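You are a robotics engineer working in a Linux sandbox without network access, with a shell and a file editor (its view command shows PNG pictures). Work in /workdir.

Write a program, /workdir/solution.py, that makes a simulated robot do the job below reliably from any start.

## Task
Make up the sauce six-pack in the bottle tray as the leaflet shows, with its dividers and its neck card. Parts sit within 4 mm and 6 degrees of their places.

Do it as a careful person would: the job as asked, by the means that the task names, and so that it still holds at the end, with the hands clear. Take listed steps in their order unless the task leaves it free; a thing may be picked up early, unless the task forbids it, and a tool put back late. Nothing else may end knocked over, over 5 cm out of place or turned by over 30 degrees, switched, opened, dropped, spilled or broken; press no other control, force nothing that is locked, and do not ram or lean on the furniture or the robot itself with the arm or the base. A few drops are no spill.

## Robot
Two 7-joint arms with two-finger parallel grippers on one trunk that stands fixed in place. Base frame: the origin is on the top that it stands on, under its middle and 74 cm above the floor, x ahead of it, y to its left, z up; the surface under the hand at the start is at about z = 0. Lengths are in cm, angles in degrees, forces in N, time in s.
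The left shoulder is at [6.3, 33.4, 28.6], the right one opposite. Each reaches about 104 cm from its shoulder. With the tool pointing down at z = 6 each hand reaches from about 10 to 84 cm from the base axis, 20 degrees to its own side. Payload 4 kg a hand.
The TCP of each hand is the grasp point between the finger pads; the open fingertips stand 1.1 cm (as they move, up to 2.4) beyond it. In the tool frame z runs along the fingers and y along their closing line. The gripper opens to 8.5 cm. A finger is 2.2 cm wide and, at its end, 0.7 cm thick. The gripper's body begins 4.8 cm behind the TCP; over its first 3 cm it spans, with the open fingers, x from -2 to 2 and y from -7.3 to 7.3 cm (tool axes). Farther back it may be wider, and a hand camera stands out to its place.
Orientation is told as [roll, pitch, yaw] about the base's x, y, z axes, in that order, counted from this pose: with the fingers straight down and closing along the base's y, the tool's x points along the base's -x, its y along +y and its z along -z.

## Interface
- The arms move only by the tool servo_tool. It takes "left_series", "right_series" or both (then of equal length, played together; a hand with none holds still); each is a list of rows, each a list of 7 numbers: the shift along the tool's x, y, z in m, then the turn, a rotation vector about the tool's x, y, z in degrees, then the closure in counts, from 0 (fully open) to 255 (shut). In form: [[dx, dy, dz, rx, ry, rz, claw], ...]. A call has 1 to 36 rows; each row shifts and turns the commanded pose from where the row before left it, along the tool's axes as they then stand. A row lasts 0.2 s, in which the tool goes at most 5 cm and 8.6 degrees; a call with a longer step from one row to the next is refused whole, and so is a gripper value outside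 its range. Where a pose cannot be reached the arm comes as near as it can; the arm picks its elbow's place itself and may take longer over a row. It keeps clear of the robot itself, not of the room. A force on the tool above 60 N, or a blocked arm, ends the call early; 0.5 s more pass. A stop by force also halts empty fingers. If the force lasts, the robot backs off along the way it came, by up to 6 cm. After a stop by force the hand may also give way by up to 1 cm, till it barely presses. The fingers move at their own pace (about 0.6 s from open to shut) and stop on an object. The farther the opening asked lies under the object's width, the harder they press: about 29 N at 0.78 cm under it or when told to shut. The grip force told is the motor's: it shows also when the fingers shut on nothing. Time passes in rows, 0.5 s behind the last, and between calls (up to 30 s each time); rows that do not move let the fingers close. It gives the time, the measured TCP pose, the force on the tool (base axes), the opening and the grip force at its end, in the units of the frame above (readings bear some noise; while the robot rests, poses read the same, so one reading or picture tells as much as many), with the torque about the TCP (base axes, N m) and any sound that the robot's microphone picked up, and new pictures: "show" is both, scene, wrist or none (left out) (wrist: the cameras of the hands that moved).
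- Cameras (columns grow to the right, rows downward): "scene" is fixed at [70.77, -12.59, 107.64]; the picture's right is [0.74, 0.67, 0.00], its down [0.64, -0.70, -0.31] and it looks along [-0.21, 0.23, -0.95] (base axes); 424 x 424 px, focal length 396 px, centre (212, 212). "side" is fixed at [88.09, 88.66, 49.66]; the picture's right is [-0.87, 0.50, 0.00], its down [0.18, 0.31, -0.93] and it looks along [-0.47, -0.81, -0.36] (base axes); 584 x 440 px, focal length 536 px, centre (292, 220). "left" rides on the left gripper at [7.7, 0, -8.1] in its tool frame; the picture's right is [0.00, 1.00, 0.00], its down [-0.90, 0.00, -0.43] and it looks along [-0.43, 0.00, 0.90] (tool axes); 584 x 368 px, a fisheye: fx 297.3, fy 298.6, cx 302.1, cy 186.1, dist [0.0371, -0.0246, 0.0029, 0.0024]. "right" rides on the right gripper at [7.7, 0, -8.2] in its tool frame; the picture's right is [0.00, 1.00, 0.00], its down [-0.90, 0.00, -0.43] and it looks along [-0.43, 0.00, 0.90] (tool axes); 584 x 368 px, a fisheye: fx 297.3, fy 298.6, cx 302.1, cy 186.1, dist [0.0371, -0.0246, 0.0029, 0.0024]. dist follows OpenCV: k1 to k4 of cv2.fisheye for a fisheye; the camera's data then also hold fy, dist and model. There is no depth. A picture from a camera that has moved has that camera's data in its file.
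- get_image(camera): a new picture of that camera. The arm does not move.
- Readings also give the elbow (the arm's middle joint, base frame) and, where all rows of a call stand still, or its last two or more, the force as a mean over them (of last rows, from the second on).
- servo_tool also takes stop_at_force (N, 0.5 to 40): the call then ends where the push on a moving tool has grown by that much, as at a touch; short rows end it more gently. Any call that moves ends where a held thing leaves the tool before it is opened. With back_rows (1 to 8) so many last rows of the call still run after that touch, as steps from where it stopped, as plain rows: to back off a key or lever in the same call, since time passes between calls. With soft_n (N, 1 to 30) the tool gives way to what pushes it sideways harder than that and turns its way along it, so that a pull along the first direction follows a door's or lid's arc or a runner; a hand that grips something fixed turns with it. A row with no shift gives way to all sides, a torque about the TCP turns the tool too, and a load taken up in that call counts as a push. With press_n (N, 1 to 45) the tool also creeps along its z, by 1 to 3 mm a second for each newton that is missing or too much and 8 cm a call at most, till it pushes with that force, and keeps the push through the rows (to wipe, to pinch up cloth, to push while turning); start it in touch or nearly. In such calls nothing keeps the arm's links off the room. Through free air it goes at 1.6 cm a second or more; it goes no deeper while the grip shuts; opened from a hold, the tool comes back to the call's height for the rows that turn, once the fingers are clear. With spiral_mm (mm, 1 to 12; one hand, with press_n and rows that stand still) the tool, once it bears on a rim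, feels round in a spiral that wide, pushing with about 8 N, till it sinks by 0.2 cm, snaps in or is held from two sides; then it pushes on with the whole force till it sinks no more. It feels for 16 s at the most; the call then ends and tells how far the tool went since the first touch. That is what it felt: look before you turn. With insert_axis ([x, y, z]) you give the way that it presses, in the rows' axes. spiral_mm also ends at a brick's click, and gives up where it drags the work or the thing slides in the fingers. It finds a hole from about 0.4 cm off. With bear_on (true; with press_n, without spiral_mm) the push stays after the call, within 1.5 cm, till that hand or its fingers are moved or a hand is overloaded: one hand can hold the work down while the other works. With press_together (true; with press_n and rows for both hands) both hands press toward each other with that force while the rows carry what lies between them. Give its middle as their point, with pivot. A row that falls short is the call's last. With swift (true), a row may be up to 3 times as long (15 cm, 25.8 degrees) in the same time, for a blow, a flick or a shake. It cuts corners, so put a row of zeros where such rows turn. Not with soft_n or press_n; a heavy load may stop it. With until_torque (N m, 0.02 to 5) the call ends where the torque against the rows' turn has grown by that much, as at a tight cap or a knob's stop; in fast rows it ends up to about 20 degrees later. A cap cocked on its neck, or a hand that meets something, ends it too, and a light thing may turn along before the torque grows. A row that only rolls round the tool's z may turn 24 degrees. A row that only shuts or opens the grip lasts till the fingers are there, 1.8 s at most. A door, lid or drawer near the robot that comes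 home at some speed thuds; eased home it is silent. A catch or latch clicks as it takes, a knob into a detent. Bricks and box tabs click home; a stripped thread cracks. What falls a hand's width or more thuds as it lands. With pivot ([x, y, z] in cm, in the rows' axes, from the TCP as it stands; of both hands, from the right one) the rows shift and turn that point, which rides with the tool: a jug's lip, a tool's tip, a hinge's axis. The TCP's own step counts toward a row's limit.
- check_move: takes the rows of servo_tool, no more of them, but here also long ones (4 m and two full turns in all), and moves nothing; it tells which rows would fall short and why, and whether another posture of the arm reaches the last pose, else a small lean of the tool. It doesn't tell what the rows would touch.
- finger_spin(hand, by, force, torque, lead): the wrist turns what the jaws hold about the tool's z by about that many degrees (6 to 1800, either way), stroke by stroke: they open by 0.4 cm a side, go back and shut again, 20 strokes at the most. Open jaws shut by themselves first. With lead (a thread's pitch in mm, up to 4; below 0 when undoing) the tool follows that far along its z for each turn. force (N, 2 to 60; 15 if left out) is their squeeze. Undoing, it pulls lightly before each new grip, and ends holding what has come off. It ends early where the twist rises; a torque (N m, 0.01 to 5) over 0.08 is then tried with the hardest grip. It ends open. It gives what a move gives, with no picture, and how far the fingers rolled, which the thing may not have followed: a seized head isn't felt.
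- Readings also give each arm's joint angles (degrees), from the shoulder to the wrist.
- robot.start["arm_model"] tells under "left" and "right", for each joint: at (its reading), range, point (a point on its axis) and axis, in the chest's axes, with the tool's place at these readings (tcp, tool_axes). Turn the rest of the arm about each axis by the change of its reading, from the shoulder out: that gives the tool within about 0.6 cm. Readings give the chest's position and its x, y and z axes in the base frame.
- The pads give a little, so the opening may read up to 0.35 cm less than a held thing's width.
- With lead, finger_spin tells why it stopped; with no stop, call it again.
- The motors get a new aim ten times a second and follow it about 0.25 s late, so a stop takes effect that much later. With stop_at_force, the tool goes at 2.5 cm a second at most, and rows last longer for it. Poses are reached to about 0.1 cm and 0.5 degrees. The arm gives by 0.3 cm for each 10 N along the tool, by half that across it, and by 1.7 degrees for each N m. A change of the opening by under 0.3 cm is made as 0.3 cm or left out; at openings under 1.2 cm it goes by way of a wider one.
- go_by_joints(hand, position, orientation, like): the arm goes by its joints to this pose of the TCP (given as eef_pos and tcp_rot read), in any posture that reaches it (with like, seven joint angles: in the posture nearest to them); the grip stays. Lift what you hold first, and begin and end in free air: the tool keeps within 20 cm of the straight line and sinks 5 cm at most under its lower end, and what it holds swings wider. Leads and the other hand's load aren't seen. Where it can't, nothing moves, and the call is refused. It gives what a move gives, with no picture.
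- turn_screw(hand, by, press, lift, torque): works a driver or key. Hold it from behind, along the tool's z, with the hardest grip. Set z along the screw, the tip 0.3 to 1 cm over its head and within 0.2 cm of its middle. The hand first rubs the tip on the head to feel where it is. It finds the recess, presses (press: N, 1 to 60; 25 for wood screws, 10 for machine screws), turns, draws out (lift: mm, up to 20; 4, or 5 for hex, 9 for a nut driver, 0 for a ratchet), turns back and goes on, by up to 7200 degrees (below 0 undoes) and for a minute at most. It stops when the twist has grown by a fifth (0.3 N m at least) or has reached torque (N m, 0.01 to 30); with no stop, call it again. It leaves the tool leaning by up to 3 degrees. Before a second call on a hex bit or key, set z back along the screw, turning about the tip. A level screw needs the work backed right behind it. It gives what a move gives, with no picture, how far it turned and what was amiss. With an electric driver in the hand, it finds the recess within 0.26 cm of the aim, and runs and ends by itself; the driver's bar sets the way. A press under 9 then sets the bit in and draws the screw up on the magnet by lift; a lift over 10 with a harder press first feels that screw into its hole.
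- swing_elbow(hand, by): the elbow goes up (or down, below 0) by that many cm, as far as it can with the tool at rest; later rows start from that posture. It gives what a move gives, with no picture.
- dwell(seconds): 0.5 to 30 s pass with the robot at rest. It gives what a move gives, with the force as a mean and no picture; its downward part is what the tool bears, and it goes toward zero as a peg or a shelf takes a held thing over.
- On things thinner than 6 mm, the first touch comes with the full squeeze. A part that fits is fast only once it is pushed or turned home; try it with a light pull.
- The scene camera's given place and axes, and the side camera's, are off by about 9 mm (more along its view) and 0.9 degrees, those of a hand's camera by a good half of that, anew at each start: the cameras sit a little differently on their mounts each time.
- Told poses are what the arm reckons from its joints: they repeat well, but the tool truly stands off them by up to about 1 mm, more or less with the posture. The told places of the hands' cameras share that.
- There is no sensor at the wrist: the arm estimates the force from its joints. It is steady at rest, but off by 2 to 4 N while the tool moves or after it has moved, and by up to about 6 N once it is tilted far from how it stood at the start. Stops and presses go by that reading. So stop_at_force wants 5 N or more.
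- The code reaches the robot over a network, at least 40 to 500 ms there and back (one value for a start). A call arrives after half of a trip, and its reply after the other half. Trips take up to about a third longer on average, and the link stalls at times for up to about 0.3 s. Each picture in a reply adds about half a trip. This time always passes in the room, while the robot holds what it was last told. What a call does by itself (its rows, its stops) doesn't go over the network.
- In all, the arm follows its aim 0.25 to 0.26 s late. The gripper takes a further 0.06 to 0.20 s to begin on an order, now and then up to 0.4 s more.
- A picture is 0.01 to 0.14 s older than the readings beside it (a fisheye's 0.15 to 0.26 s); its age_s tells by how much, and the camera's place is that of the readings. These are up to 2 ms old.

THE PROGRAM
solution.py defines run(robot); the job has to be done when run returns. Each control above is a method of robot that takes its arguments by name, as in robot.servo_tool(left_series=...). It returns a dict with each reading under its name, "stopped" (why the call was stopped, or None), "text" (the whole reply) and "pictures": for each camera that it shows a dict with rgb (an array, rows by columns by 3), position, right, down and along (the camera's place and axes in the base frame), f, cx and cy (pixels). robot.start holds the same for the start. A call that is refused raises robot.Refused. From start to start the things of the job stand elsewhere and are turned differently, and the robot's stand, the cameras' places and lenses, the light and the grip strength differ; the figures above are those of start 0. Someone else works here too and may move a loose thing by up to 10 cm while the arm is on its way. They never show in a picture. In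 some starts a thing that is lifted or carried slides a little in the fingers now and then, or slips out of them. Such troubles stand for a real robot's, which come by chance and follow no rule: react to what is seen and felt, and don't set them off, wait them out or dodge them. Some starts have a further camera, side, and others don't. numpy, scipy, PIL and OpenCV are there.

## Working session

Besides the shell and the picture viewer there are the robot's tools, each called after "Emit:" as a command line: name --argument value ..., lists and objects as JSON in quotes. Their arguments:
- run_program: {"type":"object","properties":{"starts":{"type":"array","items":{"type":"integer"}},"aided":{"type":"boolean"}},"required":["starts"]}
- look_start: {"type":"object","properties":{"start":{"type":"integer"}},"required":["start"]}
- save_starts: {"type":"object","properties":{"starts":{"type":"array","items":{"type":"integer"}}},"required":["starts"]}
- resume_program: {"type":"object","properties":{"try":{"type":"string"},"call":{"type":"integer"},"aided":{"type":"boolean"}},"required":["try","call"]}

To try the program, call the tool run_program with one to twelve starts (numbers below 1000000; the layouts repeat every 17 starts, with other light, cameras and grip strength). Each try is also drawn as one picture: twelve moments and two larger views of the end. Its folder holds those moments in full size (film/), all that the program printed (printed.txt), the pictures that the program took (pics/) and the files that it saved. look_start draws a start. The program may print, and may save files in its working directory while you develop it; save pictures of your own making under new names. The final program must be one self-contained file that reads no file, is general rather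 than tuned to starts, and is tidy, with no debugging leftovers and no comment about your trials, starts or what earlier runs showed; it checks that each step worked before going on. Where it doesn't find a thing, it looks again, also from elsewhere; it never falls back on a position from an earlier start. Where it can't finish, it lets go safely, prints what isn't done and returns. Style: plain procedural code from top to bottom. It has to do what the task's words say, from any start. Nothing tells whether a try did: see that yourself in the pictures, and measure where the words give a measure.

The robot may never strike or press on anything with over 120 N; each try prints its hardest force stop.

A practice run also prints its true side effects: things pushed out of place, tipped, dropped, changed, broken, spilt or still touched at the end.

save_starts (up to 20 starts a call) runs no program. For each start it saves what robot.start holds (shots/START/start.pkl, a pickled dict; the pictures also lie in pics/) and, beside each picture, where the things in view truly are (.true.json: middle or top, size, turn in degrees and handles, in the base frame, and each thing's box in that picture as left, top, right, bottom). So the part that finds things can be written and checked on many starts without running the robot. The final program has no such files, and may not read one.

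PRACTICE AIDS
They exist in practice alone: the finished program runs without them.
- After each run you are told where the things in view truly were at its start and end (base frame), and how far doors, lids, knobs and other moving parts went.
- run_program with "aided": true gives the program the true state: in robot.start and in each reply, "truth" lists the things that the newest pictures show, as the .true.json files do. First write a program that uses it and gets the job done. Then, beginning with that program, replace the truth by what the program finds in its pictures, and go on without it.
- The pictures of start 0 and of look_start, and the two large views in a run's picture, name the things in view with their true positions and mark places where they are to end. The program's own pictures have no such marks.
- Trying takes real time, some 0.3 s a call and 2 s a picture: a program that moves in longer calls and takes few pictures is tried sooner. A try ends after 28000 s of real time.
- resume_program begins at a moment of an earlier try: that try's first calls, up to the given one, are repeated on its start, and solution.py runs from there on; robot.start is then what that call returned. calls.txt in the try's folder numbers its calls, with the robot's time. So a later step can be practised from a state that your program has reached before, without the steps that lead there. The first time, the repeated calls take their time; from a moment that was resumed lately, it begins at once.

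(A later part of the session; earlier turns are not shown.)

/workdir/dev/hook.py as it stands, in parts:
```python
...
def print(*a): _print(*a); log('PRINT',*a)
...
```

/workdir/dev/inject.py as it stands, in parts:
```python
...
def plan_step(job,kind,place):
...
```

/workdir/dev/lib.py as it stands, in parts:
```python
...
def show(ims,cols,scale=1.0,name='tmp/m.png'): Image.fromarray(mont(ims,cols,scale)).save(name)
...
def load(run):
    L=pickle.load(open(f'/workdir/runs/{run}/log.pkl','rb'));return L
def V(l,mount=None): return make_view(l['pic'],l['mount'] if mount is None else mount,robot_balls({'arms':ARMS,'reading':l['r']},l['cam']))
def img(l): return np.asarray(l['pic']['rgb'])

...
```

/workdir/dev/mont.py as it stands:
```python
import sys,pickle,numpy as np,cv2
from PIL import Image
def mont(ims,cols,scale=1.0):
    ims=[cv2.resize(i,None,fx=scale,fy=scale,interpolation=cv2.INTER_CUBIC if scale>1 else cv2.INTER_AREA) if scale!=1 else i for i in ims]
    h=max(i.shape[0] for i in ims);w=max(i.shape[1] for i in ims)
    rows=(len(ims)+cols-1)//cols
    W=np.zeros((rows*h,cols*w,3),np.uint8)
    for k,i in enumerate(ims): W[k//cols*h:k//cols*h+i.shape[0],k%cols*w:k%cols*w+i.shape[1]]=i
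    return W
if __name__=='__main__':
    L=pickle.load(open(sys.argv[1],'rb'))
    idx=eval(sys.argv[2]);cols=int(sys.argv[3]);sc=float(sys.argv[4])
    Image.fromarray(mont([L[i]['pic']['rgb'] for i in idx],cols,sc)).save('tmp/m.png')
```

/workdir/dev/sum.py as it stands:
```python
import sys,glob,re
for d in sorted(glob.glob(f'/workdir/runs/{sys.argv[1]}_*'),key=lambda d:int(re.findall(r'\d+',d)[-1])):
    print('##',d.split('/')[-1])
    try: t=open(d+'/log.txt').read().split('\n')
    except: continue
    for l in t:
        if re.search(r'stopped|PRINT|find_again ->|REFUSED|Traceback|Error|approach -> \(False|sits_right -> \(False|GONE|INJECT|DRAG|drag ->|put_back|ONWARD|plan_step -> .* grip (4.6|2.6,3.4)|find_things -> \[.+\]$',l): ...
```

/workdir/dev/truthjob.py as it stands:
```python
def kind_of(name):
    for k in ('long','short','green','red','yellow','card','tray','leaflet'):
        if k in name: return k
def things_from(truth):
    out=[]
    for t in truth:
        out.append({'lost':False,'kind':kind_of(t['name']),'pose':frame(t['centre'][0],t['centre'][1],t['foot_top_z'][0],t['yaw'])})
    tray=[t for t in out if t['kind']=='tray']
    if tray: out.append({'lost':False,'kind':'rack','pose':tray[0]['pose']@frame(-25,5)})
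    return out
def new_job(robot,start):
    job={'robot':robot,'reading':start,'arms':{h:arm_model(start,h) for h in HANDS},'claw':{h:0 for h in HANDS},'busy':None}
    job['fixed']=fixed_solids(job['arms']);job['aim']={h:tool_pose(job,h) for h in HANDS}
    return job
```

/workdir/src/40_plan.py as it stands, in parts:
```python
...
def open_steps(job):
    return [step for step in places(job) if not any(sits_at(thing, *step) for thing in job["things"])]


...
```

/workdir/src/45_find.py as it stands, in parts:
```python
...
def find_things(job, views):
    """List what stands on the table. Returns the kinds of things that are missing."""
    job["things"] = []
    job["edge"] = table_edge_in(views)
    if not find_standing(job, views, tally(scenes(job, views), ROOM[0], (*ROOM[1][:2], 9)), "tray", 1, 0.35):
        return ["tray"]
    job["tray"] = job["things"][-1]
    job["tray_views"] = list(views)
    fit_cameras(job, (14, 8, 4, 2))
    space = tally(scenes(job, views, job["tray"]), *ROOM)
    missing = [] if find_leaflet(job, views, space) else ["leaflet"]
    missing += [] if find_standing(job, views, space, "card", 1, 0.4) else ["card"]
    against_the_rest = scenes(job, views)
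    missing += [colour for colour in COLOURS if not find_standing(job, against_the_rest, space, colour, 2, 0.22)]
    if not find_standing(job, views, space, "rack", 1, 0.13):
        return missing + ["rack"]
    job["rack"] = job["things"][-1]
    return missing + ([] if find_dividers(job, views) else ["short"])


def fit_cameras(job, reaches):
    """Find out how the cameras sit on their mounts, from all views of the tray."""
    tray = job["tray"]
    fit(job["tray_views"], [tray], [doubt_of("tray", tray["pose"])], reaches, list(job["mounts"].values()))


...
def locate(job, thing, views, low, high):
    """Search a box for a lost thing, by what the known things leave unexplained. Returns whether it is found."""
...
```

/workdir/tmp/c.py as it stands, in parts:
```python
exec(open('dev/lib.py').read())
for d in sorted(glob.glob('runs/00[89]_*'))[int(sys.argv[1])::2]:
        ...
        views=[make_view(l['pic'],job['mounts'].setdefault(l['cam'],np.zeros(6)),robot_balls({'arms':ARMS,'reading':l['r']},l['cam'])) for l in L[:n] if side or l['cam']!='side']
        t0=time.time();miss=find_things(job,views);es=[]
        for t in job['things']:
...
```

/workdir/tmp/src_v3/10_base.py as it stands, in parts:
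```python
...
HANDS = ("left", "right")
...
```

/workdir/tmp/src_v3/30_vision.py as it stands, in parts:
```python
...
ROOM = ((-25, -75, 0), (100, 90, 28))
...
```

```bash
cd /workdir && python dev/sum.py 016 165 | awk '/## 016_start20[3-5]/{p=1} /## 016_start206/{p=0} p'
```

```text
## 016_start203
   [ 253.7 c92] INJECT short 0.85 [23.93 30.37 13.32]
   [ 257.5 c94] PRINT Trouble: INJECT 94.
   [ 259.3 c95] put_back 
   [ 270.4 c98]   stopped servo_tool stopped in row 3 (left hand): the force on the tool changed by as much as was asked; the commanded pose now lies on the row's line,
   [ 286.6 c101]   stopped servo_tool stopped in row 2 (left hand): the force on the tool changed by as much as was asked; the commanded pose now lies on the row's line
   [ 293.1 c104]   stopped servo_tool stopped in row 2 (left hand): the force on the tool changed by as much as was asked; the commanded pose now lies on the row's line
   [ 346.8 c107]   stopped servo_tool stopped in row 2 (left hand): the force on the tool changed by as much as was asked; the commanded pose now lies on the row's line
   [ 380.8 c110]   stopped servo_tool stopped in row 2 (left hand): the force on the tool changed by as much as was asked; the commanded pose now lies on the row's line
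   [ 384.9 c113]   stopped servo_tool stopped in row 1 (left hand): the force on the tool changed by as much as was asked; the commanded pose now lies on the row's line
   [ 389.1 c116]   stopped servo_tool stopped in row 1 (left hand): the force on the tool changed by as much as was asked; the commanded pose now lies on the row's line
   [ 421.1 c131] find_again -> short at [21.28 51.1   3.5 ] yaw 89.9 lean 0 err [ 0.08 -0.    0.  ] dyaw -0.1 tilt 3 (4.3s)
   [ 619.4 c215] INJECT red 0.09 [16.83  9.09 20.52]
   [ 623.4 c217] PRINT Trouble: INJECT 217.
   [ 770.6 c251] PRINT Trouble: the red bottle is not to be found.
   [ 874.0 c284] PRINT Trouble: the red bottle is not to be found.
   [ 976.9 c317] PRINT Trouble: the red bottle is not to be found.
   [ 990.9 c319] PRINT Not in place: red bottle, yellow bottle, yellow bottle, neck card.
## 016_start204
   [ 133.6 c50] INJECT long 0.39 [ 36.68 -11.05  14.26]
   [ 136.5 c52] PRINT Trouble: INJECT 52.
   [ 161.8 c67] find_again -> long at [ 36.64 -10.91   4.96] yaw -90.0 lean 0 err [-0.06 -0.11  0.06] dyaw -0.0 tilt 0 (40.9s)
   [ 368.2 c100] INJECT short 0.6 [39.71 -5.92 13.7 ]
   [ 371.0 c102] PRINT Trouble: INJECT 102.
   [ 399.3 c117] find_again -> short at [42.31 -8.39  2.9 ] yaw 146.9 lean 0 err [-0.09 -0.09  0.  ] dyaw -0.1 tilt 0 (5.1s)
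   [ 475.7 c151] INJECT short 0.68 [42.79 -2.58 13.96]
   [ 478.8 c153] PRINT Trouble: INJECT 153.
   [ 508.2 c168] find_again -> short at [44.25 -2.29  5.67] yaw -67.2 lean 89 err [-0.05 -0.09  0.07] dyaw -0.2 tilt 89 (5.4s)
   [ 508.2 c168] plan_step -> left cost 11.2 grip 5.8,7.4 lean 90 to [ 40. -15.  13.] lean 45 | short at [44.25 -2.29  5.67] yaw -67.2 lean 89 err [-0.05 -0.09  0.07] d
   [ 561.6 c185] REFUSED go_by_joints it found no way there; nothing moved
   [ 561.6 c185] PRINT Trouble: the left arm did not arrive (refused: it found no way there; nothing moved).
   [ 564.0 c186] put_back 
   [ 604.2 c203] find_again -> short at [44.2  -2.26  5.61] yaw 112.6 lean 88 err [ 0.   -0.06  0.01] dyaw 0.6 tilt 89 (4.6s)
   [ 604.2 c203] plan_step -> left cost 10.0 grip 5.8,7.4 lean 90 to [ 40. -15.  13.] lean 45 | short at [44.2  -2.26  5.61] yaw 112.6 lean 88 err [ 0.   -0.06  0.01] d
   [ 760.9 c252] INJECT green 0.86 [36.95  8.15 21.11]
   [ 763.9 c254] PRINT Trouble: INJECT 254.
   [ 792.0 c269] find_again -> green at [36.01 20.27  2.49] yaw 2.7 lean 98 err [ 0.01 -0.13  0.09] dyaw 0.0 tilt 97 (4.2s)
   [ 792.0 c269] plan_step -> DRAG right [-3.   5.2  0. ] green at [36.01 20.27  2.49] yaw 2.7 lean 98 err [ 0.01 -0.13  0.09] dyaw 0.0 tilt 97 (10.7s)
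   [ 833.3 c279]   stopped servo_tool stopped in row 9 (right hand): the force on the tool changed by as much as was asked; the commanded pose now lies on the row's lin
   [ 844.1 c281] drag -> green LOST at [33.   25.48  2.58] yaw 2.0 lean 97 err [-0.7   0.58  0.28] dyaw 0.0 tilt 90 (0.0s)
   [ 883.2 c293] find_again -> green at [33.7  24.79  2.3 ] yaw -92.9 lean 90 err [ 0.   -0.11  0.  ] dyaw 0.0 tilt 90 (4.1s)
   [ 883.2 c293] plan_step -> left cost 11.9 grip 4.6,7.0 lean 45 to [25. 30.  0.] lean 0 | green at [33.7  24.79  2.3 ] yaw -92.9 lean 90 err [ 0.   -0.11  0.  ] dyaw 
   [1058.8 c360] INJECT red 0 [41.37 20.92 20.42]
   [1061.9 c362] PRINT Trouble: INJECT 362.
   [1089.5 c377] find_again -> red at [49.29 18.01  2.3 ] yaw 159.5 lean 90 err [-0.11  0.01  0.  ] dyaw 0.0 tilt 90 (4.1s)
   [1089.5 c377] plan_step -> left cost 10.7 grip 4.6,7.0 lean 45 to [45. 25.  0.] lean 0 | red at [49.29 18.01  2.3 ] yaw 159.5 lean 90 err [-0.11  0.01  0.  ] dyaw 0.
   [1271.5 c455] INJECT yellow 0.97 [42.97 10.86 20.59]
   [1274.8 c457] PRINT Trouble: INJECT 457.
   [1303.2 c472] find_again -> yellow at [42.41  8.11 10.05] yaw -23.6 lean 29 err [ 0.01 -0.09 -0.05] dyaw 0.0 tilt 29 (3.5s)
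   [1486.6 c546] INJECT card 1.01 [39.98  2.54 23.73]
   [1489.8 c548] PRINT Trouble: INJECT 548.
   [1518.8 c563] find_again -> card at [40.    4.94 12.5 ] yaw 89.9 lean 0 err [-0.1  -0.06 -0.1 ] dyaw -0.1 tilt 1 (3.6s)
   [1549.1 c571] PRINT The six-pack is made up.
## 016_start205
   [ 160.5 c72] INJECT short 0.9 [40.6   9.31 13.64]
   [ 163.1 c74] PRINT Trouble: INJECT 74.
   [ 164.3 c75] put_back 
   [ 169.8 c78]   stopped servo_tool stopped in row 2 (right hand): the force on the tool changed by as much as was asked; the commanded pose now lies on the row's line
   [ 173.9 c81]   stopped servo_tool stopped in row 1 (right hand): the force on the tool changed by as much as was asked; the commanded pose now lies on the row's line
   [ 181.2 c84]   stopped servo_tool stopped in row 1 (right hand): the force on the tool changed by as much as was asked; the commanded pose now lies on the row's line
   [ 208.1 c87]   stopped servo_tool stopped in row 1 (right hand): the force on the tool changed by as much as was asked; the commanded pose now lies on the row's line
   [ 211.5 c90]   stopped servo_tool stopped in row 1 (right hand): the force on the tool changed by as much as was asked; the commanded pose now lies on the row's line
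   [ 214.7 c93]   stopped servo_tool stopped in row 1 (right hand): the force on the tool changed by as much as was asked; the commanded pose now lies on the row's line
   [ 218.0 c96]   stopped servo_tool stopped in row 1 (right hand): the force on the tool changed by as much as was asked; the commanded pose now lies on the row's line
   [ 243.2 c111] find_again -> short at [25.03 -4.7   2.28] yaw 44.9 lean 90 err [0.03 0.   0.08] dyaw -0.1 tilt 90 (6.1s)
   [ 243.2 c111] TEST DRAG left [-15.04  -5.47   0.  ] short at [25.03 -4.7   2.28] yaw 44.9 lean 90 err [0.03 0.   0.08] dyaw -0.1 tilt 90
   [ 383.9 c124]   stopped servo_tool stopped in row 9 (left hand): the force on the tool changed by as much as was asked; the commanded pose now lies on the row's line
   [ 429.6 c127] drag -> short LOST at [ 10.08 -10.17   2.27] yaw 44.7 lean 89 err [-4.82 -0.67 -5.73] dyaw -1.3 tilt 86 (9.0s)
   [ 453.5 c139] find_again -> short at [-14.48 -35.38   0.15] yaw 29.3 lean 90 err [-20.18 -20.58 -29.05] dyaw 89.3 tilt 87 (4.8s)
   [ 453.5 c139] plan_step -> DRAG right [3.86 4.6  0.  ] short at [-14.48 -35.38   0.15] yaw 29.3 lean 90 err [-20.18 -20.58 -29.05] dyaw 89.3 tilt 87 (1.5s)
   [ 500.1 c154] drag -> short LOST at [-10.63 -30.78   0.15] yaw 29.3 lean 90 err [-38.43 -24.28  -3.35] dyaw -15.7 tilt 7 (0.0s)
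   [ 533.2 c167] find_again -> short at [-16.78 -29.87   0.15] yaw -45.0 lean 90 err [-44.58 -23.37  -3.35] dyaw -90.0 tilt 7 (7.5s)
   [ 533.2 c167] plan_step -> right cost 15.8 grip 5.8,7.2 lean 90 to [ 50. -15.  13.] lean 45 | short at [-16.78 -29.87   0.15] yaw -45.0 lean 90 err [-44.58 -23.37  -
   [ 593.0 c181] PRINT Trouble: the short divider is not in the hand.
   [ 666.0 c197] find_again -> short at [-14.45 -35.62   0.15] yaw 28.8 lean 90 err [-42.25 -29.12  -3.35] dyaw -16.2 tilt 7 (44.6s)
   [ 666.0 c197] plan_step -> DRAG right [3.86 4.6  0.  ] short at [-14.45 -35.62   0.15] yaw 28.8 lean 90 err [-42.25 -29.12  -3.35] dyaw -16.2 tilt 7 (1.5s)
   [ 701.8 c209] drag -> short LOST at [-10.59 -31.03   0.15] yaw 28.8 lean 90 err [-38.39 -24.53  -3.35] dyaw -16.2 tilt 7 (0.0s)
   [ 733.1 c223] find_again -> short at [-16.64 -30.     0.15] yaw -45.0 lean 90 err [-44.44 -23.5   -3.35] dyaw -90.0 tilt 7 (7.0s)
   [ 733.1 c223] plan_step -> right cost 13.2 grip 5.8,7.2 lean 90 to [30.  0. 20.] lean 45 | short at [-16.64 -30.     0.15] yaw -45.0 lean 90 err [-44.44 -23.5   -3.3
   [ 787.5 c235] PRINT Trouble: the short divider is not in the hand.
   [ 819.0 c250] find_again -> short at [-18.44 -28.3    0.15] yaw -44.9 lean 90 err [-46.24 -21.8   -3.35] dyaw -89.9 tilt 7 (6.3s)
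   [ 819.0 c250] plan_step -> right cost 12.2 grip 5.8,7.2 lean 90 to [ 50. -15.  13.] lean 45 | short at [-18.44 -28.3    0.15] yaw -44.9 lean 90 err [-46.24 -21.8   -
   [ 867.5 c262] PRINT Trouble: the short divider is not in the hand.
   [ 902.2 c279] find_again -> short at [-17.35 -29.38   0.15] yaw -45.0 lean 90 err [-45.15 -22.88  -3.35] dyaw 90.0 tilt 7 (5.8s)
   [ 902.2 c279] plan_step -> right cost 13.3 grip 5.8,7.2 lean 90 to [ 50. -15.  13.] lean 45 | short at [-17.35 -29.38   0.15] yaw -45.0 lean 90 err [-45.15 -22.88  -
   [ 964.6 c294] PRINT Trouble: the short divider is not in the hand.
   [ 998.6 c309] find_again -> short at [-18.7  -27.99   0.15] yaw -44.9 lean 90 err [-46.5  -21.49  -3.35] dyaw -89.9 tilt 7 (5.5s)
   [ 998.6 c309] plan_step -> right cost 12.1 grip 5.8,7.2 lean 90 to [ 50. -15.  13.] lean 45 | short at [-18.7  -27.99   0.15] yaw -44.9 lean 90 err [-46.5  -21.49  -
   [1043.8 c320] PRINT Trouble: the short divider is not in the hand.
   [1078.7 c337] find_again -> short at [-17.49 -29.26   0.15] yaw -45.0 lean 90 err [-45.29 -22.76  -3.35] dyaw -90.0 tilt 7 (6.1s)
   [1078.7 c337] plan_step -> right cost 13.2 grip 5.8,7.2 lean 90 to [ 50. -15.  13.] lean 45 | short at [-17.49 -29.26   0.15] yaw -45.0 lean 90 err [-45.29 -22.76  -
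   [1143.7 c352] PRINT Trouble: the short divider is not in the hand.
   [1175.1 c367] find_again -> short at [-18.61 -28.08   0.15] yaw -44.9 lean 90 err [-46.41 -21.58  -3.35] dyaw -89.9 tilt 7 (5.4s)
   [1175.1 c367] plan_step -> right cost 12.2 grip 5.8,7.2 lean 90 to [ 50. -15.  13.] lean 45 | short at [-18.61 -28.08   0.15] yaw -44.9 lean 90 err [-46.41 -21.58  -
   [1220.0 c379] PRINT Trouble: the short divider is not in the hand.
   [1254.1 c396] find_again -> short at [-13.35 -33.37   0.15] yaw -44.7 lean 90 err [-41.15 -26.87  -3.35] dyaw -89.7 tilt 7 (5.3s)
   [1254.1 c396] plan_step -> DRAG left [1.5 2.6 0. ] short at [-13.35 -33.37   0.15] yaw -44.7 lean 90 err [-41.15 -26.87  -3.35] dyaw -89.7 tilt 7 (2.4s)
   [1267.1 c398] PRINT Trouble: the left arm finds no free way.
   [1267.1 c398] plan_step -> DRAG left [1.5 2.6 0. ] short at [-13.35 -33.37   0.15] yaw -44.7 lean 90 err [-41.15 -26.87  -3.35] dyaw -89.7 tilt 7 (2.4s)
   [1274.1 c399] PRINT Trouble: the left arm finds no free way.
   [1274.1 c399] plan_step -> DRAG left [1.5 2.6 0. ] short at [-13.35 -33.37   0.15] yaw -44.7 lean 90 err [-41.15 -26.87  -3.35] dyaw -89.7 tilt 7 (2.3s)
   [1280.7 c400] PRINT Trouble: the left arm finds no free way.
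   [1286.1 c402] PRINT Not in place: short divider, short divider, green bottle, green bottle, red bottle, red bottle, yellow bottle, yellow bottle, neck card.
```

```bash
cd /workdir && free -m; cat /sys/fs/cgroup/memory.max /sys/fs/cgroup/memory.peak /sys/fs/cgroup/memory.events 2>/dev/null; df -h /workdir /tmp | cat; du -sh runs tmp shots; dmesg 2>/dev/null | tail -5; ps aux --sort=-rss | head -5; ls -la --time-style=full-iso runs/016_start*/log.txt runs/016_start*/solution.py | awk '{print $7,$9}'
```

```text
               total        used        free      shared  buff/cache   available
Mem:            3984         365        3395          13         454        3619
Swap:              0           0           0
Filesystem      Size  Used Avail Use% Mounted on
/dev/vda        252G  6.7G   75G   9% /
/dev/vda        252G  6.7G   75G   9% /
5.1G	runs
121M	tmp
65M	shots
USER       PID %CPU %MEM    VSZ   RSS TTY      STAT START   TIME COMMAND
root         1  0.5  0.3  65732 14080 ?        S<Ll 13:54   2:13 /process_api --firecracker-init --addr 0.0.0.0:2024 --max-ws-buffer-size 32768 --block-local-connections --log-vsock-port 5002 --control-vsock-port 5001 --listen-vsock-port 2024 --tcp-readiness-only --auth-required
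agent    18201  0.0  0.1   7112  4216 ?        R    21:06   0:00 ps aux --sort=-rss
agent      451  0.0  0.0   6304  3756 ?        Ss   13:54   0:00 bash /dev/fd/3
19:58:11.557106839 runs/016_start200/log.txt
19:54:48.859602447 runs/016_start200/solution.py
20:18:18.481157745 runs/016_start201/log.txt
19:54:48.479000435 runs/016_start201/solution.py
20:10:58.769139199 runs/016_start202/log.txt
19:55:07.086141664 runs/016_start202/solution.py
20:30:37.981188936 runs/016_start203/log.txt
19:55:06.020976352 runs/016_start203/solution.py
20:40:40.953214368 runs/016_start204/log.txt
19:55:24.410695575 runs/016_start204/solution.py
20:45:03.933225460 runs/016_start205/log.txt
19:54:48.658405303 runs/016_start205/solution.py
21:05:26.741277036 runs/016_start206/log.txt
19:54:48.169500893 runs/016_start206/solution.py
20:34:05.889197705 runs/016_start207/log.txt
19:55:06.806049833 runs/016_start207/solution.py
20:04:21.625122448 runs/016_start208/log.txt
19:55:28.502844102 runs/016_start208/solution.py
20:44:59.373225268 runs/016_start209/log.txt
19:55:06.934722295 runs/016_start209/solution.py
20:18:11.865157466 runs/016_start210/log.txt
19:55:26.657573252 runs/016_start210/solution.py
20:35:06.073200244 runs/016_start211/log.txt
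19:55:26.286710437 runs/016_start211/solution.py
```

```bash
cd /workdir && python dev/sum.py 016 165 | awk '/## 016_start206/{p=1} p' | grep -v "the force on the tool changed" | sed 's/PRINT //' | head -120
```

```text
## 016_start206
   [ 143.7 c55] INJECT long 0.54 [28.51 30.37 13.15]
   [ 146.4 c57] Trouble: INJECT 57.
   [ 147.8 c58] put_back 
   [ 177.8 c75] find_again -> long at [28.96 47.93  3.5 ] yaw 90.1 lean 0 err [-0.04 -0.07  0.  ] dyaw 0.1 tilt 0 (4.7s)
   [ 475.9 c143] INJECT short 0.38 [25.8  42.19 13.56]
   [ 478.9 c145] Trouble: INJECT 145.
   [ 507.5 c160] find_again -> short at [24.99 40.98  2.9 ] yaw -125.2 lean 0 err [-0.01 -0.02  0.  ] dyaw -0.2 tilt 1 (5.7s)
   [ 602.2 c193] INJECT green 0.92 [19.82 22.38 21.26]
   [ 605.3 c195] Trouble: INJECT 195.
   [ 606.8 c196] put_back 
   [ 653.6 c215] find_again -> green at [25.04 -6.54  6.45] yaw 0.5 lean 0 err [-0.06 -0.04 -0.05] dyaw 0.0 tilt 0 (41.3s)
   [ 712.4 c224]   stopped servo_tool stopped in row 4 (left hand): the held thing left the tool
   [ 714.1 c224] Trouble: the green bottle is not in the hand.
   [ 751.0 c239] find_again -> green at [25.01 -6.79  6.45] yaw -0.3 lean 0 err [-0.09 -0.09 -0.05] dyaw 0.0 tilt 0 (4.5s)
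   [1013.4 c357] INJECT yellow 0.68 [26.94 29.56 20.54]
   [1016.6 c359] Trouble: INJECT 359.
   [1050.2 c374] find_again -> yellow at [34.06 20.16  2.3 ] yaw 157.5 lean 90 err [ 0.16 -0.04  0.  ] dyaw 0.0 tilt 90 (3.1s)
   [1050.2 c374] plan_step -> right cost 11.5 grip 4.6,7.0 lean 55 to [ 30. -10.   0.] lean 0 | yellow at [34.06 20.16  2.3 ] yaw 157.5 lean 90 err [ 0.16 -0.04  0.  ] 
   [1223.1 c444] approach -> (False, 'yellow at [23.34 30.21  6.75] yaw 85.4 lean 0 err [ 0.34 -0.09 -0.15] dyaw 0.0 tilt 4') (0.6s)
   [1236.9 c452] approach -> (False, 'yellow LOST at [23.34 30.21  6.75] yaw 85.4 lean 0 err [ 0.34 -0.09 -0.15] dyaw 0.0 tilt 4') (0.7s)
   [1268.0 c464] find_again -> yellow at [22.86 30.46  6.79] yaw -88.6 lean 6 err [-0.14  0.16 -0.11] dyaw 0.0 tilt 4 (3.3s)
   [1345.8 c495] approach -> (False, 'yellow at [23.2  30.72  6.95] yaw -88.5 lean 5 err [0.2  0.42 0.05] dyaw 0.0 tilt 4') (0.4s)
   [1402.8 c528] Trouble: the yellow bottle does not go down into its place.
   [1404.3 c529] put_back 
   [1471.9 c565] find_again -> yellow at [37.24 41.42  2.43] yaw 34.3 lean 92 err [-0.06  0.02  0.13] dyaw 0.0 tilt 90 (3.3s)
   [1471.9 c565] plan_step -> left cost 12.9 grip 4.6,7.0 lean 55 to [35. 30.  0.] lean 0 | yellow at [37.24 41.42  2.43] yaw 34.3 lean 92 err [-0.06  0.02  0.13] dyaw 
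   [1675.5 c643] INJECT card 0.69 [24.5  40.68 21.22]
   [1678.8 c645] Trouble: INJECT 645.
   [1708.9 c660] find_again -> card at [21.5  40.35  4.59] yaw 170.7 lean 10 err [0.   0.05 0.09] dyaw 0.7 tilt 11 (3.0s)
   [1773.3 c694] Trouble: the neck card does not go down into its place.
   [1774.9 c695] put_back 
   [1814.5 c713] find_again -> card at [21.62 40.36  4.56] yaw 170.9 lean 10 err [-0.08  0.06  0.06] dyaw -0.1 tilt 11 (2.9s)
   [1878.0 c747] Trouble: the neck card does not go down into its place.
   [1879.5 c748] put_back 
   [1919.0 c766] find_again -> card at [21.65 40.32  4.59] yaw -8.6 lean 10 err [-0.05  0.02  0.09] dyaw 0.4 tilt 11 (2.8s)
   [1981.7 c800] Trouble: the neck card does not go down into its place.
   [1983.3 c801] put_back 
   [2023.8 c819] find_again -> card at [21.63 40.35  4.6 ] yaw 171.4 lean 9 err [-0.07  0.05  0.1 ] dyaw 0.4 tilt 11 (2.7s)
   [2085.3 c853] Trouble: the neck card does not go down into its place.
   [2086.8 c854] put_back 
   [2126.3 c872] find_again -> card at [21.65 40.26  4.58] yaw 171.7 lean 10 err [-0.05  0.06  0.08] dyaw 0.7 tilt 10 (2.8s)
   [2189.1 c906] Trouble: the neck card does not go down into its place.
   [2190.7 c907] put_back 
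   [2229.9 c925] find_again -> card at [21.62 40.2   4.6 ] yaw 172.1 lean 9 err [-0.08  0.1   0.1 ] dyaw 0.1 tilt 10 (2.8s)
   [2292.9 c959] Trouble: the neck card does not go down into its place.
   [2294.4 c960] put_back 
   [2333.7 c978] find_again -> card at [21.69 40.21  4.57] yaw 172.4 lean 9 err [-0.01  0.11  0.07] dyaw 0.4 tilt 10 (2.7s)
   [2394.8 c1012] Trouble: the neck card does not go down into its place.
   [2396.4 c1013] put_back 
   [2435.9 c1031] find_again -> card at [21.68 40.2   4.56] yaw 172.7 lean 9 err [-0.02  0.1   0.06] dyaw 0.7 tilt 10 (2.8s)
   [2459.7 c1041]   stopped go_by_joints stopped (left hand): the held thing left the tool
   [2462.2 c1041] Trouble: the left arm did not arrive (stopped (left hand): the held thing left the tool).
   [2490.9 c1056] find_again -> card at [25.51 39.92  4.22] yaw 175.5 lean 11 err [0.01 0.02 0.12] dyaw 0.5 tilt 11 (2.7s)
   [2583.5 c1099] The six-pack is made up.
## 016_start207
   [ 175.2 c71] INJECT short 0.84 [38.85 -0.97 13.48]
   [ 178.1 c73] Trouble: INJECT 73.
   [ 181.4 c74] put_back 
   [ 408.1 c110] find_again -> short at [ 39.08 -21.13   3.5 ] yaw 89.8 lean 0 err [ 0.08 -0.13  0.  ] dyaw -0.2 tilt 0 (5.0s)
   [ 574.2 c178] INJECT green 0 [50.77 46.93 20.43]
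   [ 577.5 c180] Trouble: INJECT 180.
   [ 608.7 c195] find_again -> green at [43.74 47.5   2.3 ] yaw -1.8 lean 90 err [0.14 0.1  0.  ] dyaw 0.0 tilt 90 (4.1s)
   [ 608.7 c195] plan_step -> DRAG left [3. 0. 0.] green at [43.74 47.5   2.3 ] yaw -1.8 lean 90 err [0.14 0.1  0.  ] dyaw 0.0 tilt 90 (6.5s)
   [ 654.6 c207] drag -> green LOST at [46.66 47.38  2.3 ] yaw -2.4 lean 90 err [ 0.16 -0.22  0.  ] dyaw 0.0 tilt 90 (0.0s)
   [ 688.3 c219] find_again -> green at [46.67 47.71  2.3 ] yaw -2.4 lean 90 err [0.17 0.11 0.  ] dyaw 0.0 tilt 90 (40.1s)
   [ 688.3 c219] plan_step -> left cost 11.3 grip 4.6,7.0 lean 55 to [50. 25.  0.] lean 0 | green at [46.67 47.71  2.3 ] yaw -2.4 lean 90 err [0.17 0.11 0.  ] dyaw 0.0 
   [1069.5 c345] INJECT card 0.24 [ 49.5  -12.89  17.51]
   [1073.2 c347] Trouble: INJECT 347.
   [1114.3 c362] find_again -> card at [ 49.72 -12.78   3.2 ] yaw 128.9 lean 0 err [ 0.02  0.12 -0.4 ] dyaw -0.1 tilt 3 (3.2s)
   [1136.1 c370] Trouble: the neck card is not in the hand.
   [1177.6 c385] find_again -> card at [ 53.64 -19.92   3.2 ] yaw 128.1 lean 0 err [ 0.04  0.08 -0.  ] dyaw 0.1 tilt 0 (3.1s)
   [1244.1 c410] The six-pack is made up.
## 016_start208
   [ 136.3 c51] INJECT long 0.57 [27.49  0.84 14.2 ]
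   [ 138.6 c53] Trouble: INJECT 53.
   [ 169.8 c68] find_again -> long at [27.43  0.85  3.62] yaw -134.7 lean 0 err [-0.07  0.05 -0.08] dyaw 0.3 tilt 0 (37.9s)
## 016_start209
   [ 155.2 c70]   stopped servo_tool stopped in row 4 (left hand): the held thing left the tool
   [ 156.7 c70] Trouble: the short divider is not in the hand.
   [ 183.5 c85] find_again -> short at [27.87 50.47  2.32] yaw -90.4 lean 89 err [-0.03  0.07  0.12] dyaw -0.4 tilt 90 (51.6s)
   [ 183.5 c85] plan_step -> left cost 13.3 grip 5.8,6.4 lean 90 to [ 50. -15.  13.] lean 45 | short at [27.87 50.47  2.32] yaw -90.4 lean 89 err [-0.03  0.07  0.12] dy
   [ 240.8 c96] Trouble: the short divider is not in the hand.
   [ 347.7 c111] find_again -> short at [30.   50.26  2.26] yaw -97.4 lean 92 err [0.1  0.06 0.06] dyaw 0.6 tilt 90 (20.6s)
   [ 347.7 c111] plan_step -> left cost 11.2 grip 5.8,7.2 lean 90 to [ 50. -15.  13.] lean 45 | short at [30.   50.26  2.26] yaw -97.4 lean 92 err [0.1  0.06 0.06] dyaw
   [ 418.9 c122] Trouble: the short divider is not in the hand.
   [ 444.1 c137] find_again -> short at [32.16 50.44  1.44] yaw 90.3 lean 118 err [0.06 0.04 0.04] dyaw 0.3 tilt 116 (5.1s)
   [ 444.1 c137] plan_step -> DRAG left [-2.78 15.76  0.  ] short at [32.16 50.44  1.44] yaw 90.3 lean 118 err [0.06 0.04 0.04] dyaw 0.3 tilt 116 (1.2s)
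   [ 492.6 c150] drag -> short LOST at [29.42 66.38  1.58] yaw 89.8 lean 118 err [-1.78 10.48 -0.12] dyaw -4.2 tilt 97 (0.0s)
   [ 514.9 c162] find_again -> short at [31.15 56.06  1.8 ] yaw 94.2 lean 97 err [-0.05  0.16  0.1 ] dyaw 0.2 tilt 97 (5.2s)
   [ 514.9 c162] plan_step -> left cost 12.5 grip 5.8,7.2 lean 90 to [ 50. -15.  13.] lean 45 | short at [31.15 56.06  1.8 ] yaw 94.2 lean 97 err [-0.05  0.16  0.1 ] dy
   [ 561.2 c173] Trouble: the short divider is not in the hand.
   [ 589.8 c188] find_again -> short at [32.83 56.35  1.41] yaw -77.4 lean 114 err [0.03 0.15 0.01] dyaw -0.4 tilt 116 (5.5s)
   [ 589.8 c188] plan_step -> DRAG left [-1.74  9.85  0.  ] short at [32.83 56.35  1.41] yaw -77.4 lean 114 err [0.03 0.15 0.01] dyaw -0.4 tilt 116 (0.6s)
   [ 623.9 c200] drag -> short LOST at [30.86 66.34  1.58] yaw -77.4 lean 116 err [-1.24  3.64  1.38] dyaw 4.6 tilt 90 (0.0s)
   [ 645.7 c212] find_again -> short at [32.07 62.89  0.15] yaw -81.8 lean 90 err [-0.03  0.19 -0.05] dyaw 0.2 tilt 90 (5.0s)
   [ 645.7 c212] plan_step -> left cost 11.4 grip 5.8,7.2 lean 90 to [ 50. -15.  13.] lean 45 | short at [32.07 62.89  0.15] yaw -81.8 lean 90 err [-0.03  0.19 -0.05] d
   [ 823.9 c259] INJECT short 0.01 [21.27 46.92 13.62]
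   [ 826.5 c261] Trouble: INJECT 261.
   [ 872.3 c281] find_again -> short at [17.41 49.15  1.36] yaw 91.3 lean 116 err [-0.09  0.05  0.06] dyaw 0.3 tilt 114 (4.9s)
   [ 872.3 c281] plan_step -> DRAG left [ 0. 16.  0.] short at [17.41 49.15  1.36] yaw 91.3 lean 116 err [-0.09  0.05  0.06] dyaw 0.3 tilt 114 (0.4s)
   [ 914.5 c294] drag -> short LOST at [17.2  65.19  1.37] yaw 91.2 lean 115 err [-0.6  13.69 -0.13] dyaw 11.2 tilt 119 (0.0s)
   [ 945.3 c306] find_again -> short at [17.62 51.75  1.52] yaw -99.9 lean 120 err [-0.18  0.25  0.02] dyaw 0.1 tilt 119 (4.8s)
   [ 945.3 c306] plan_step -> DRAG left [ 2.78 15.76  0.  ] short at [17.62 51.75  1.52] yaw -99.9 lean 120 err [-0.18  0.25  0.02] dyaw 0.1 tilt 119 (0.8s)
   [ 983.9 c319] drag -> short LOST at [20.18 67.52  1.56] yaw -99.6 lean 119 err [ 1.58 13.32 -0.14] dyaw -2.6 tilt 122 (0.0s)
   [1006.2 c331] find_again -> short at [18.54 54.42  1.63] yaw 82.8 lean 120 err [-0.06  0.22 -0.07] dyaw -0.2 tilt 122 (5.0s)
   [1006.2 c331] plan_step -> DRAG left [-3.42  9.4   0.  ] short at [18.54 54.42  1.63] yaw 82.8 lean 120 err [-0.06  0.22 -0.07] dyaw -0.2 tilt 122 (1.2s)
   [1048.9 c343]   stopped servo_tool stopped in row 2 (left hand): the held thing left the tool
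   [1049.9 c343] drag -> short LOST at [14.84 63.83  1.67] yaw 83.1 lean 122 err [-2.56  8.83  0.47] dyaw 18.1 tilt 112 (0.0s)
   [1072.0 c355] find_again -> short at [17.35 55.18  1.28] yaw 64.8 lean 111 err [-0.05  0.18  0.08] dyaw -0.2 tilt 112 (4.8s)
   [1072.0 c355] plan_step -> DRAG left [-3.   5.2  0. ] short at [17.35 55.18  1.28] yaw 64.8 lean 111 err [-0.05  0.18  0.08] dyaw -0.2 tilt 112 (3.2s)
   [1111.3 c367] drag -> short LOST at [14.14 60.48  1.35] yaw 64.9 lean 113 err [-3.16  5.38  0.15] dyaw 0.9 tilt 111 (0.0s)
   [1131.4 c379] find_again -> short at [17.29 55.17  1.17] yaw -115.9 lean 109 err [-0.01  0.07 -0.03] dyaw 0.1 tilt 111 (5.0s)
   [1177.1 c391] REFUSED go_by_joints it found no way there; nothing moved
   [1177.1 c391] Trouble: the left arm did not arrive (refused: it found no way there; nothing moved).
   [1178.8 c392] put_back 
   [1215.6 c410] find_again -> card at [ 5.99 46.98  3.2 ] yaw 166.6 lean 0 err [-0.11  0.18 -0.1 ] dyaw -0.4 tilt 2 (5.4s)
   [1263.6 c422] REFUSED go_by_joints it found no way there; nothing moved
   [1263.6 c422] Trouble: the left arm did not arrive (refused: it found no way there; nothing moved).
   [1265.3 c423] put_back 
```

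```bash
cd /workdir; cat tmp/c.py; cat tmp/a.py; cat > tmp/mem.py <<'EOF'
import resource,tracemalloc
def rss(): return resource.getrusage(resource.RUSAGE_SELF).ru_maxrss//1024
exec(open('dev/lib.py').read())
print('imports',rss())
L=load('013_start100')[:20];print('log',rss())
tracemalloc.start()
def rep(s): print(s,[x>>20 for x in tracemalloc.get_traced_memory()],rss());tracemalloc.reset_peak()
n=min(i for i,l in enumerate(L) if l['things'])
M={c:np.zeros(6) for c in ('left','right','scene','side')}
vs=[V(l,M[l['cam']]) for l in L[:n]];rep(f'views {n}')
job=new_job(None,_st);job['mounts']=M;job['busy']='left';job['held']={};job['drags']=6
find_things(job,vs);rep('find_things')
job['tray_views']+=[V(l,M[l['cam']]) for l in L[n:n+8]];fit_cameras(job,(8,4,2,2));rep('fit_cameras')
p=plan_step(job,*open_steps(job)[0]);rep('plan')
p=plan_step(job,*open_steps(job)[3]);rep('plan bottle')
t=[t for t in job['things'] if t['kind']=='long'][0];t['lost']=True
locate(job,t,vs,*ROOM);rep('locate')
EOF
OMP_NUM_THREADS=1 python tmp/mem.py
```

```text
exec(open('dev/lib.py').read())
for d in sorted(glob.glob('runs/00[89]_*'))[int(sys.argv[1])::2]:
    r=d.split('/')[-1];L=load(r)
    n=[i for i,l in enumerate(L) if l['things']][0]
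    truth={}
    for l in L[:n]:
        for t in l['truth']: truth[t['name'],tuple(np.round(t['centre']))]=t
    for side in (1,0):
        if side and not any(l['cam']=='side' for l in L[:n]): continue
        job=new_job(None,{**_st,**L[n]['r']});job['mounts']={};job['things']=[]
        views=[make_view(l['pic'],job['mounts'].setdefault(l['cam'],np.zeros(6)),robot_balls({'arms':ARMS,'reading':l['r']},l['cam'])) for l in L[:n] if side or l['cam']!='side']
        t0=time.time();miss=find_things(job,views);es=[]
        for t in job['things']:
            ts=[x for x in truth.values() if kind_of(x['name'])==t['kind']]
            if not ts: continue
            c=centre_of(t);x=min(ts,key=lambda x:norm(c[:2]-x['centre'][:2]))
            es.append(f"{t['kind'][:2]}{norm(c[:2]-x['centre'][:2]):.1f}"+(f"/{(yaw_of(t['pose'])-x['yaw']+90)%180-90:.0f}" if t['kind'] not in COLOURS else ''))
        print(r,len(views),miss,' '.join(es),f'{time.time()-t0:.0f}s',flush=True)
exec(open('dev/lib.py').read())
import re
for d in sorted(glob.glob('runs/00[89]_*')):
    r=d.split('/')[-1];ms=re.findall(r'locate -> \(\w+, (\[.*?\])',open(d+'/log.txt').read())
    if not ms: continue
    L=load(r)
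    for m in ms[:3]:
        ns=eval(m)
        if len(ns)>6: continue
        job=job_at(L,ns[0]);views=[V(L[n]) for n in ns];thing=[t for t in job['things'] if t['lost']][0]
        t0=time.time();near=centre_of(thing)*(1,1,0)
        notice_moved(job,views);n=sum(t['lost'] for t in job['things'])
        ok=locate(job,thing,views,near-(28,28,0),near+28)
        print(r,ns[0],n,ok,err(thing,[t for n in ns for t in L[n]['truth']]),round(time.time()-t0,1))
imports 89
log 139
views 12 [74, 90] 205
find_things [89, 310] 489
fit_cameras [138, 152] 489
plan [138, 151] 489
plan bottle [138, 174] 489
locate [341, 434] 616
```

```bash
cd /workdir && cat > tmp/i.py <<'EOF'
exec(open('dev/lib.py').read())
ims=[]
for spec in sys.argv[1:]:
    run,calls=spec.split(':');L=load(run);calls=eval(calls)
    for c in calls:
        l=min(L,key=lambda l:abs(l['call']-c));im=cv2.resize(img(l),(584,368)) if l['cam'] not in HANDS else img(l).copy()
        cv2.putText(im,f"{run[-3:]} c{l['call']} {l['cam']} {l['tag']}",(4,16),0,.55,(255,0,255),2);ims.append(im)
show(ims,3)
EOF
grep -n "take\|stopped\|approach\|drag" runs/016_start209/log.txt | sed -n 1,22p | cut -c1-200; OMP_NUM_THREADS=1 python tmp/i.py 016_start205:[116,120,131,133,138,139] 016_start209:[79,89,93,105,131,156]
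```

```text
19:[ 116.2 c46] approach -> (True, 'long at [29.07 50.3   3.5 ] yaw 88.5 lean 0 err [0.07 0.3  0.  ] dyaw -1.5 tilt 0') (0.8s)
20:[ 123.4 c50] take -> 0.27 (0.0s)
23:[ 129.3 c54]   stopped servo_tool stopped in row 3 (left hand): the force on the tool changed by as much as was asked; the commanded pose now lies on the row's line, as far along as th
30:[ 149.4 c66] approach -> (True, 'short at [24.92 50.19  3.5 ] yaw 89.7 lean 0 err [-0.08  0.19  0.  ] dyaw -0.3 tilt 0') (0.7s)
31:[ 155.2 c70]   stopped servo_tool stopped in row 4 (left hand): the held thing left the tool; the commanded pose is now the measured one
32:[ 156.7 c70] take TROUBLE the short divider is not in the hand
64:[ 230.9 c93] approach -> (True, 'short at [27.8  50.61  2.45] yaw -90.2 lean 89 err [-0.1   0.21  0.25] dyaw -0.2 tilt 90') (1.1s)
65:[ 240.8 c96] take TROUBLE the short divider is not in the hand
97:[ 412.0 c119] approach -> (True, 'short at [29.86 50.32  2.4 ] yaw -98.0 lean 91 err [-0.04  0.12  0.2 ] dyaw 0.0 tilt 90') (0.8s)
98:[ 418.9 c122] take TROUBLE the short divider is not in the hand
130:[ 475.7 c145] approach -> (True, 'short at [32.2  50.62  1.58] yaw 89.8 lean 118 err [0.1  0.22 0.18] dyaw -0.2 tilt 116') (0.8s)
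131:[ 476.8 c147]   stopped servo_tool stopped in row 9 (left hand): the force on the tool changed by as much as was asked; the commanded pose now lies on the row's line, as far along as th
132:[ 492.6 c150] drag -> short LOST at [29.42 66.38  1.58] yaw 89.8 lean 118 err [-1.78 10.48 -0.12] dyaw -4.2 tilt 97 (0.0s)
161:[ 554.0 c170] approach -> (True, 'short at [31.   56.03  1.85] yaw 94.2 lean 96 err [-0.2   0.13  0.15] dyaw 0.2 tilt 97') (0.8s)
162:[ 561.2 c173] take TROUBLE the short divider is not in the hand
193:[ 610.9 c196] approach -> (True, 'short at [32.6  56.49  1.58] yaw -77.4 lean 116 err [-0.2   0.29  0.18] dyaw -0.4 tilt 116') (0.7s)
194:[ 612.2 c198]   stopped servo_tool stopped in row 9 (left hand): the force on the tool changed by as much as was asked; the commanded pose now lies on the row's line, as far along as th
195:[ 623.9 c200] drag -> short LOST at [30.86 66.34  1.58] yaw -77.4 lean 116 err [-1.24  3.64  1.38] dyaw 4.6 tilt 90 (0.0s)
224:[ 731.8 c220] approach -> (True, 'short at [31.95 62.84  0.15] yaw -81.9 lean 90 err [-0.15  0.14 -0.05] dyaw 0.1 tilt 90') (36.3s)
225:[ 740.6 c224] take -> 5.76 (0.0s)
226:[ 783.3 c239] take -> 0.27 (0.3s)
235:[ 812.4 c254] approach -> (True, 'short at [21.01 49.96  3.5 ] yaw 89.9 lean 0 err [ 0.01 -0.04  0.  ] dyaw -0.1 tilt 0') (0.7s)
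```

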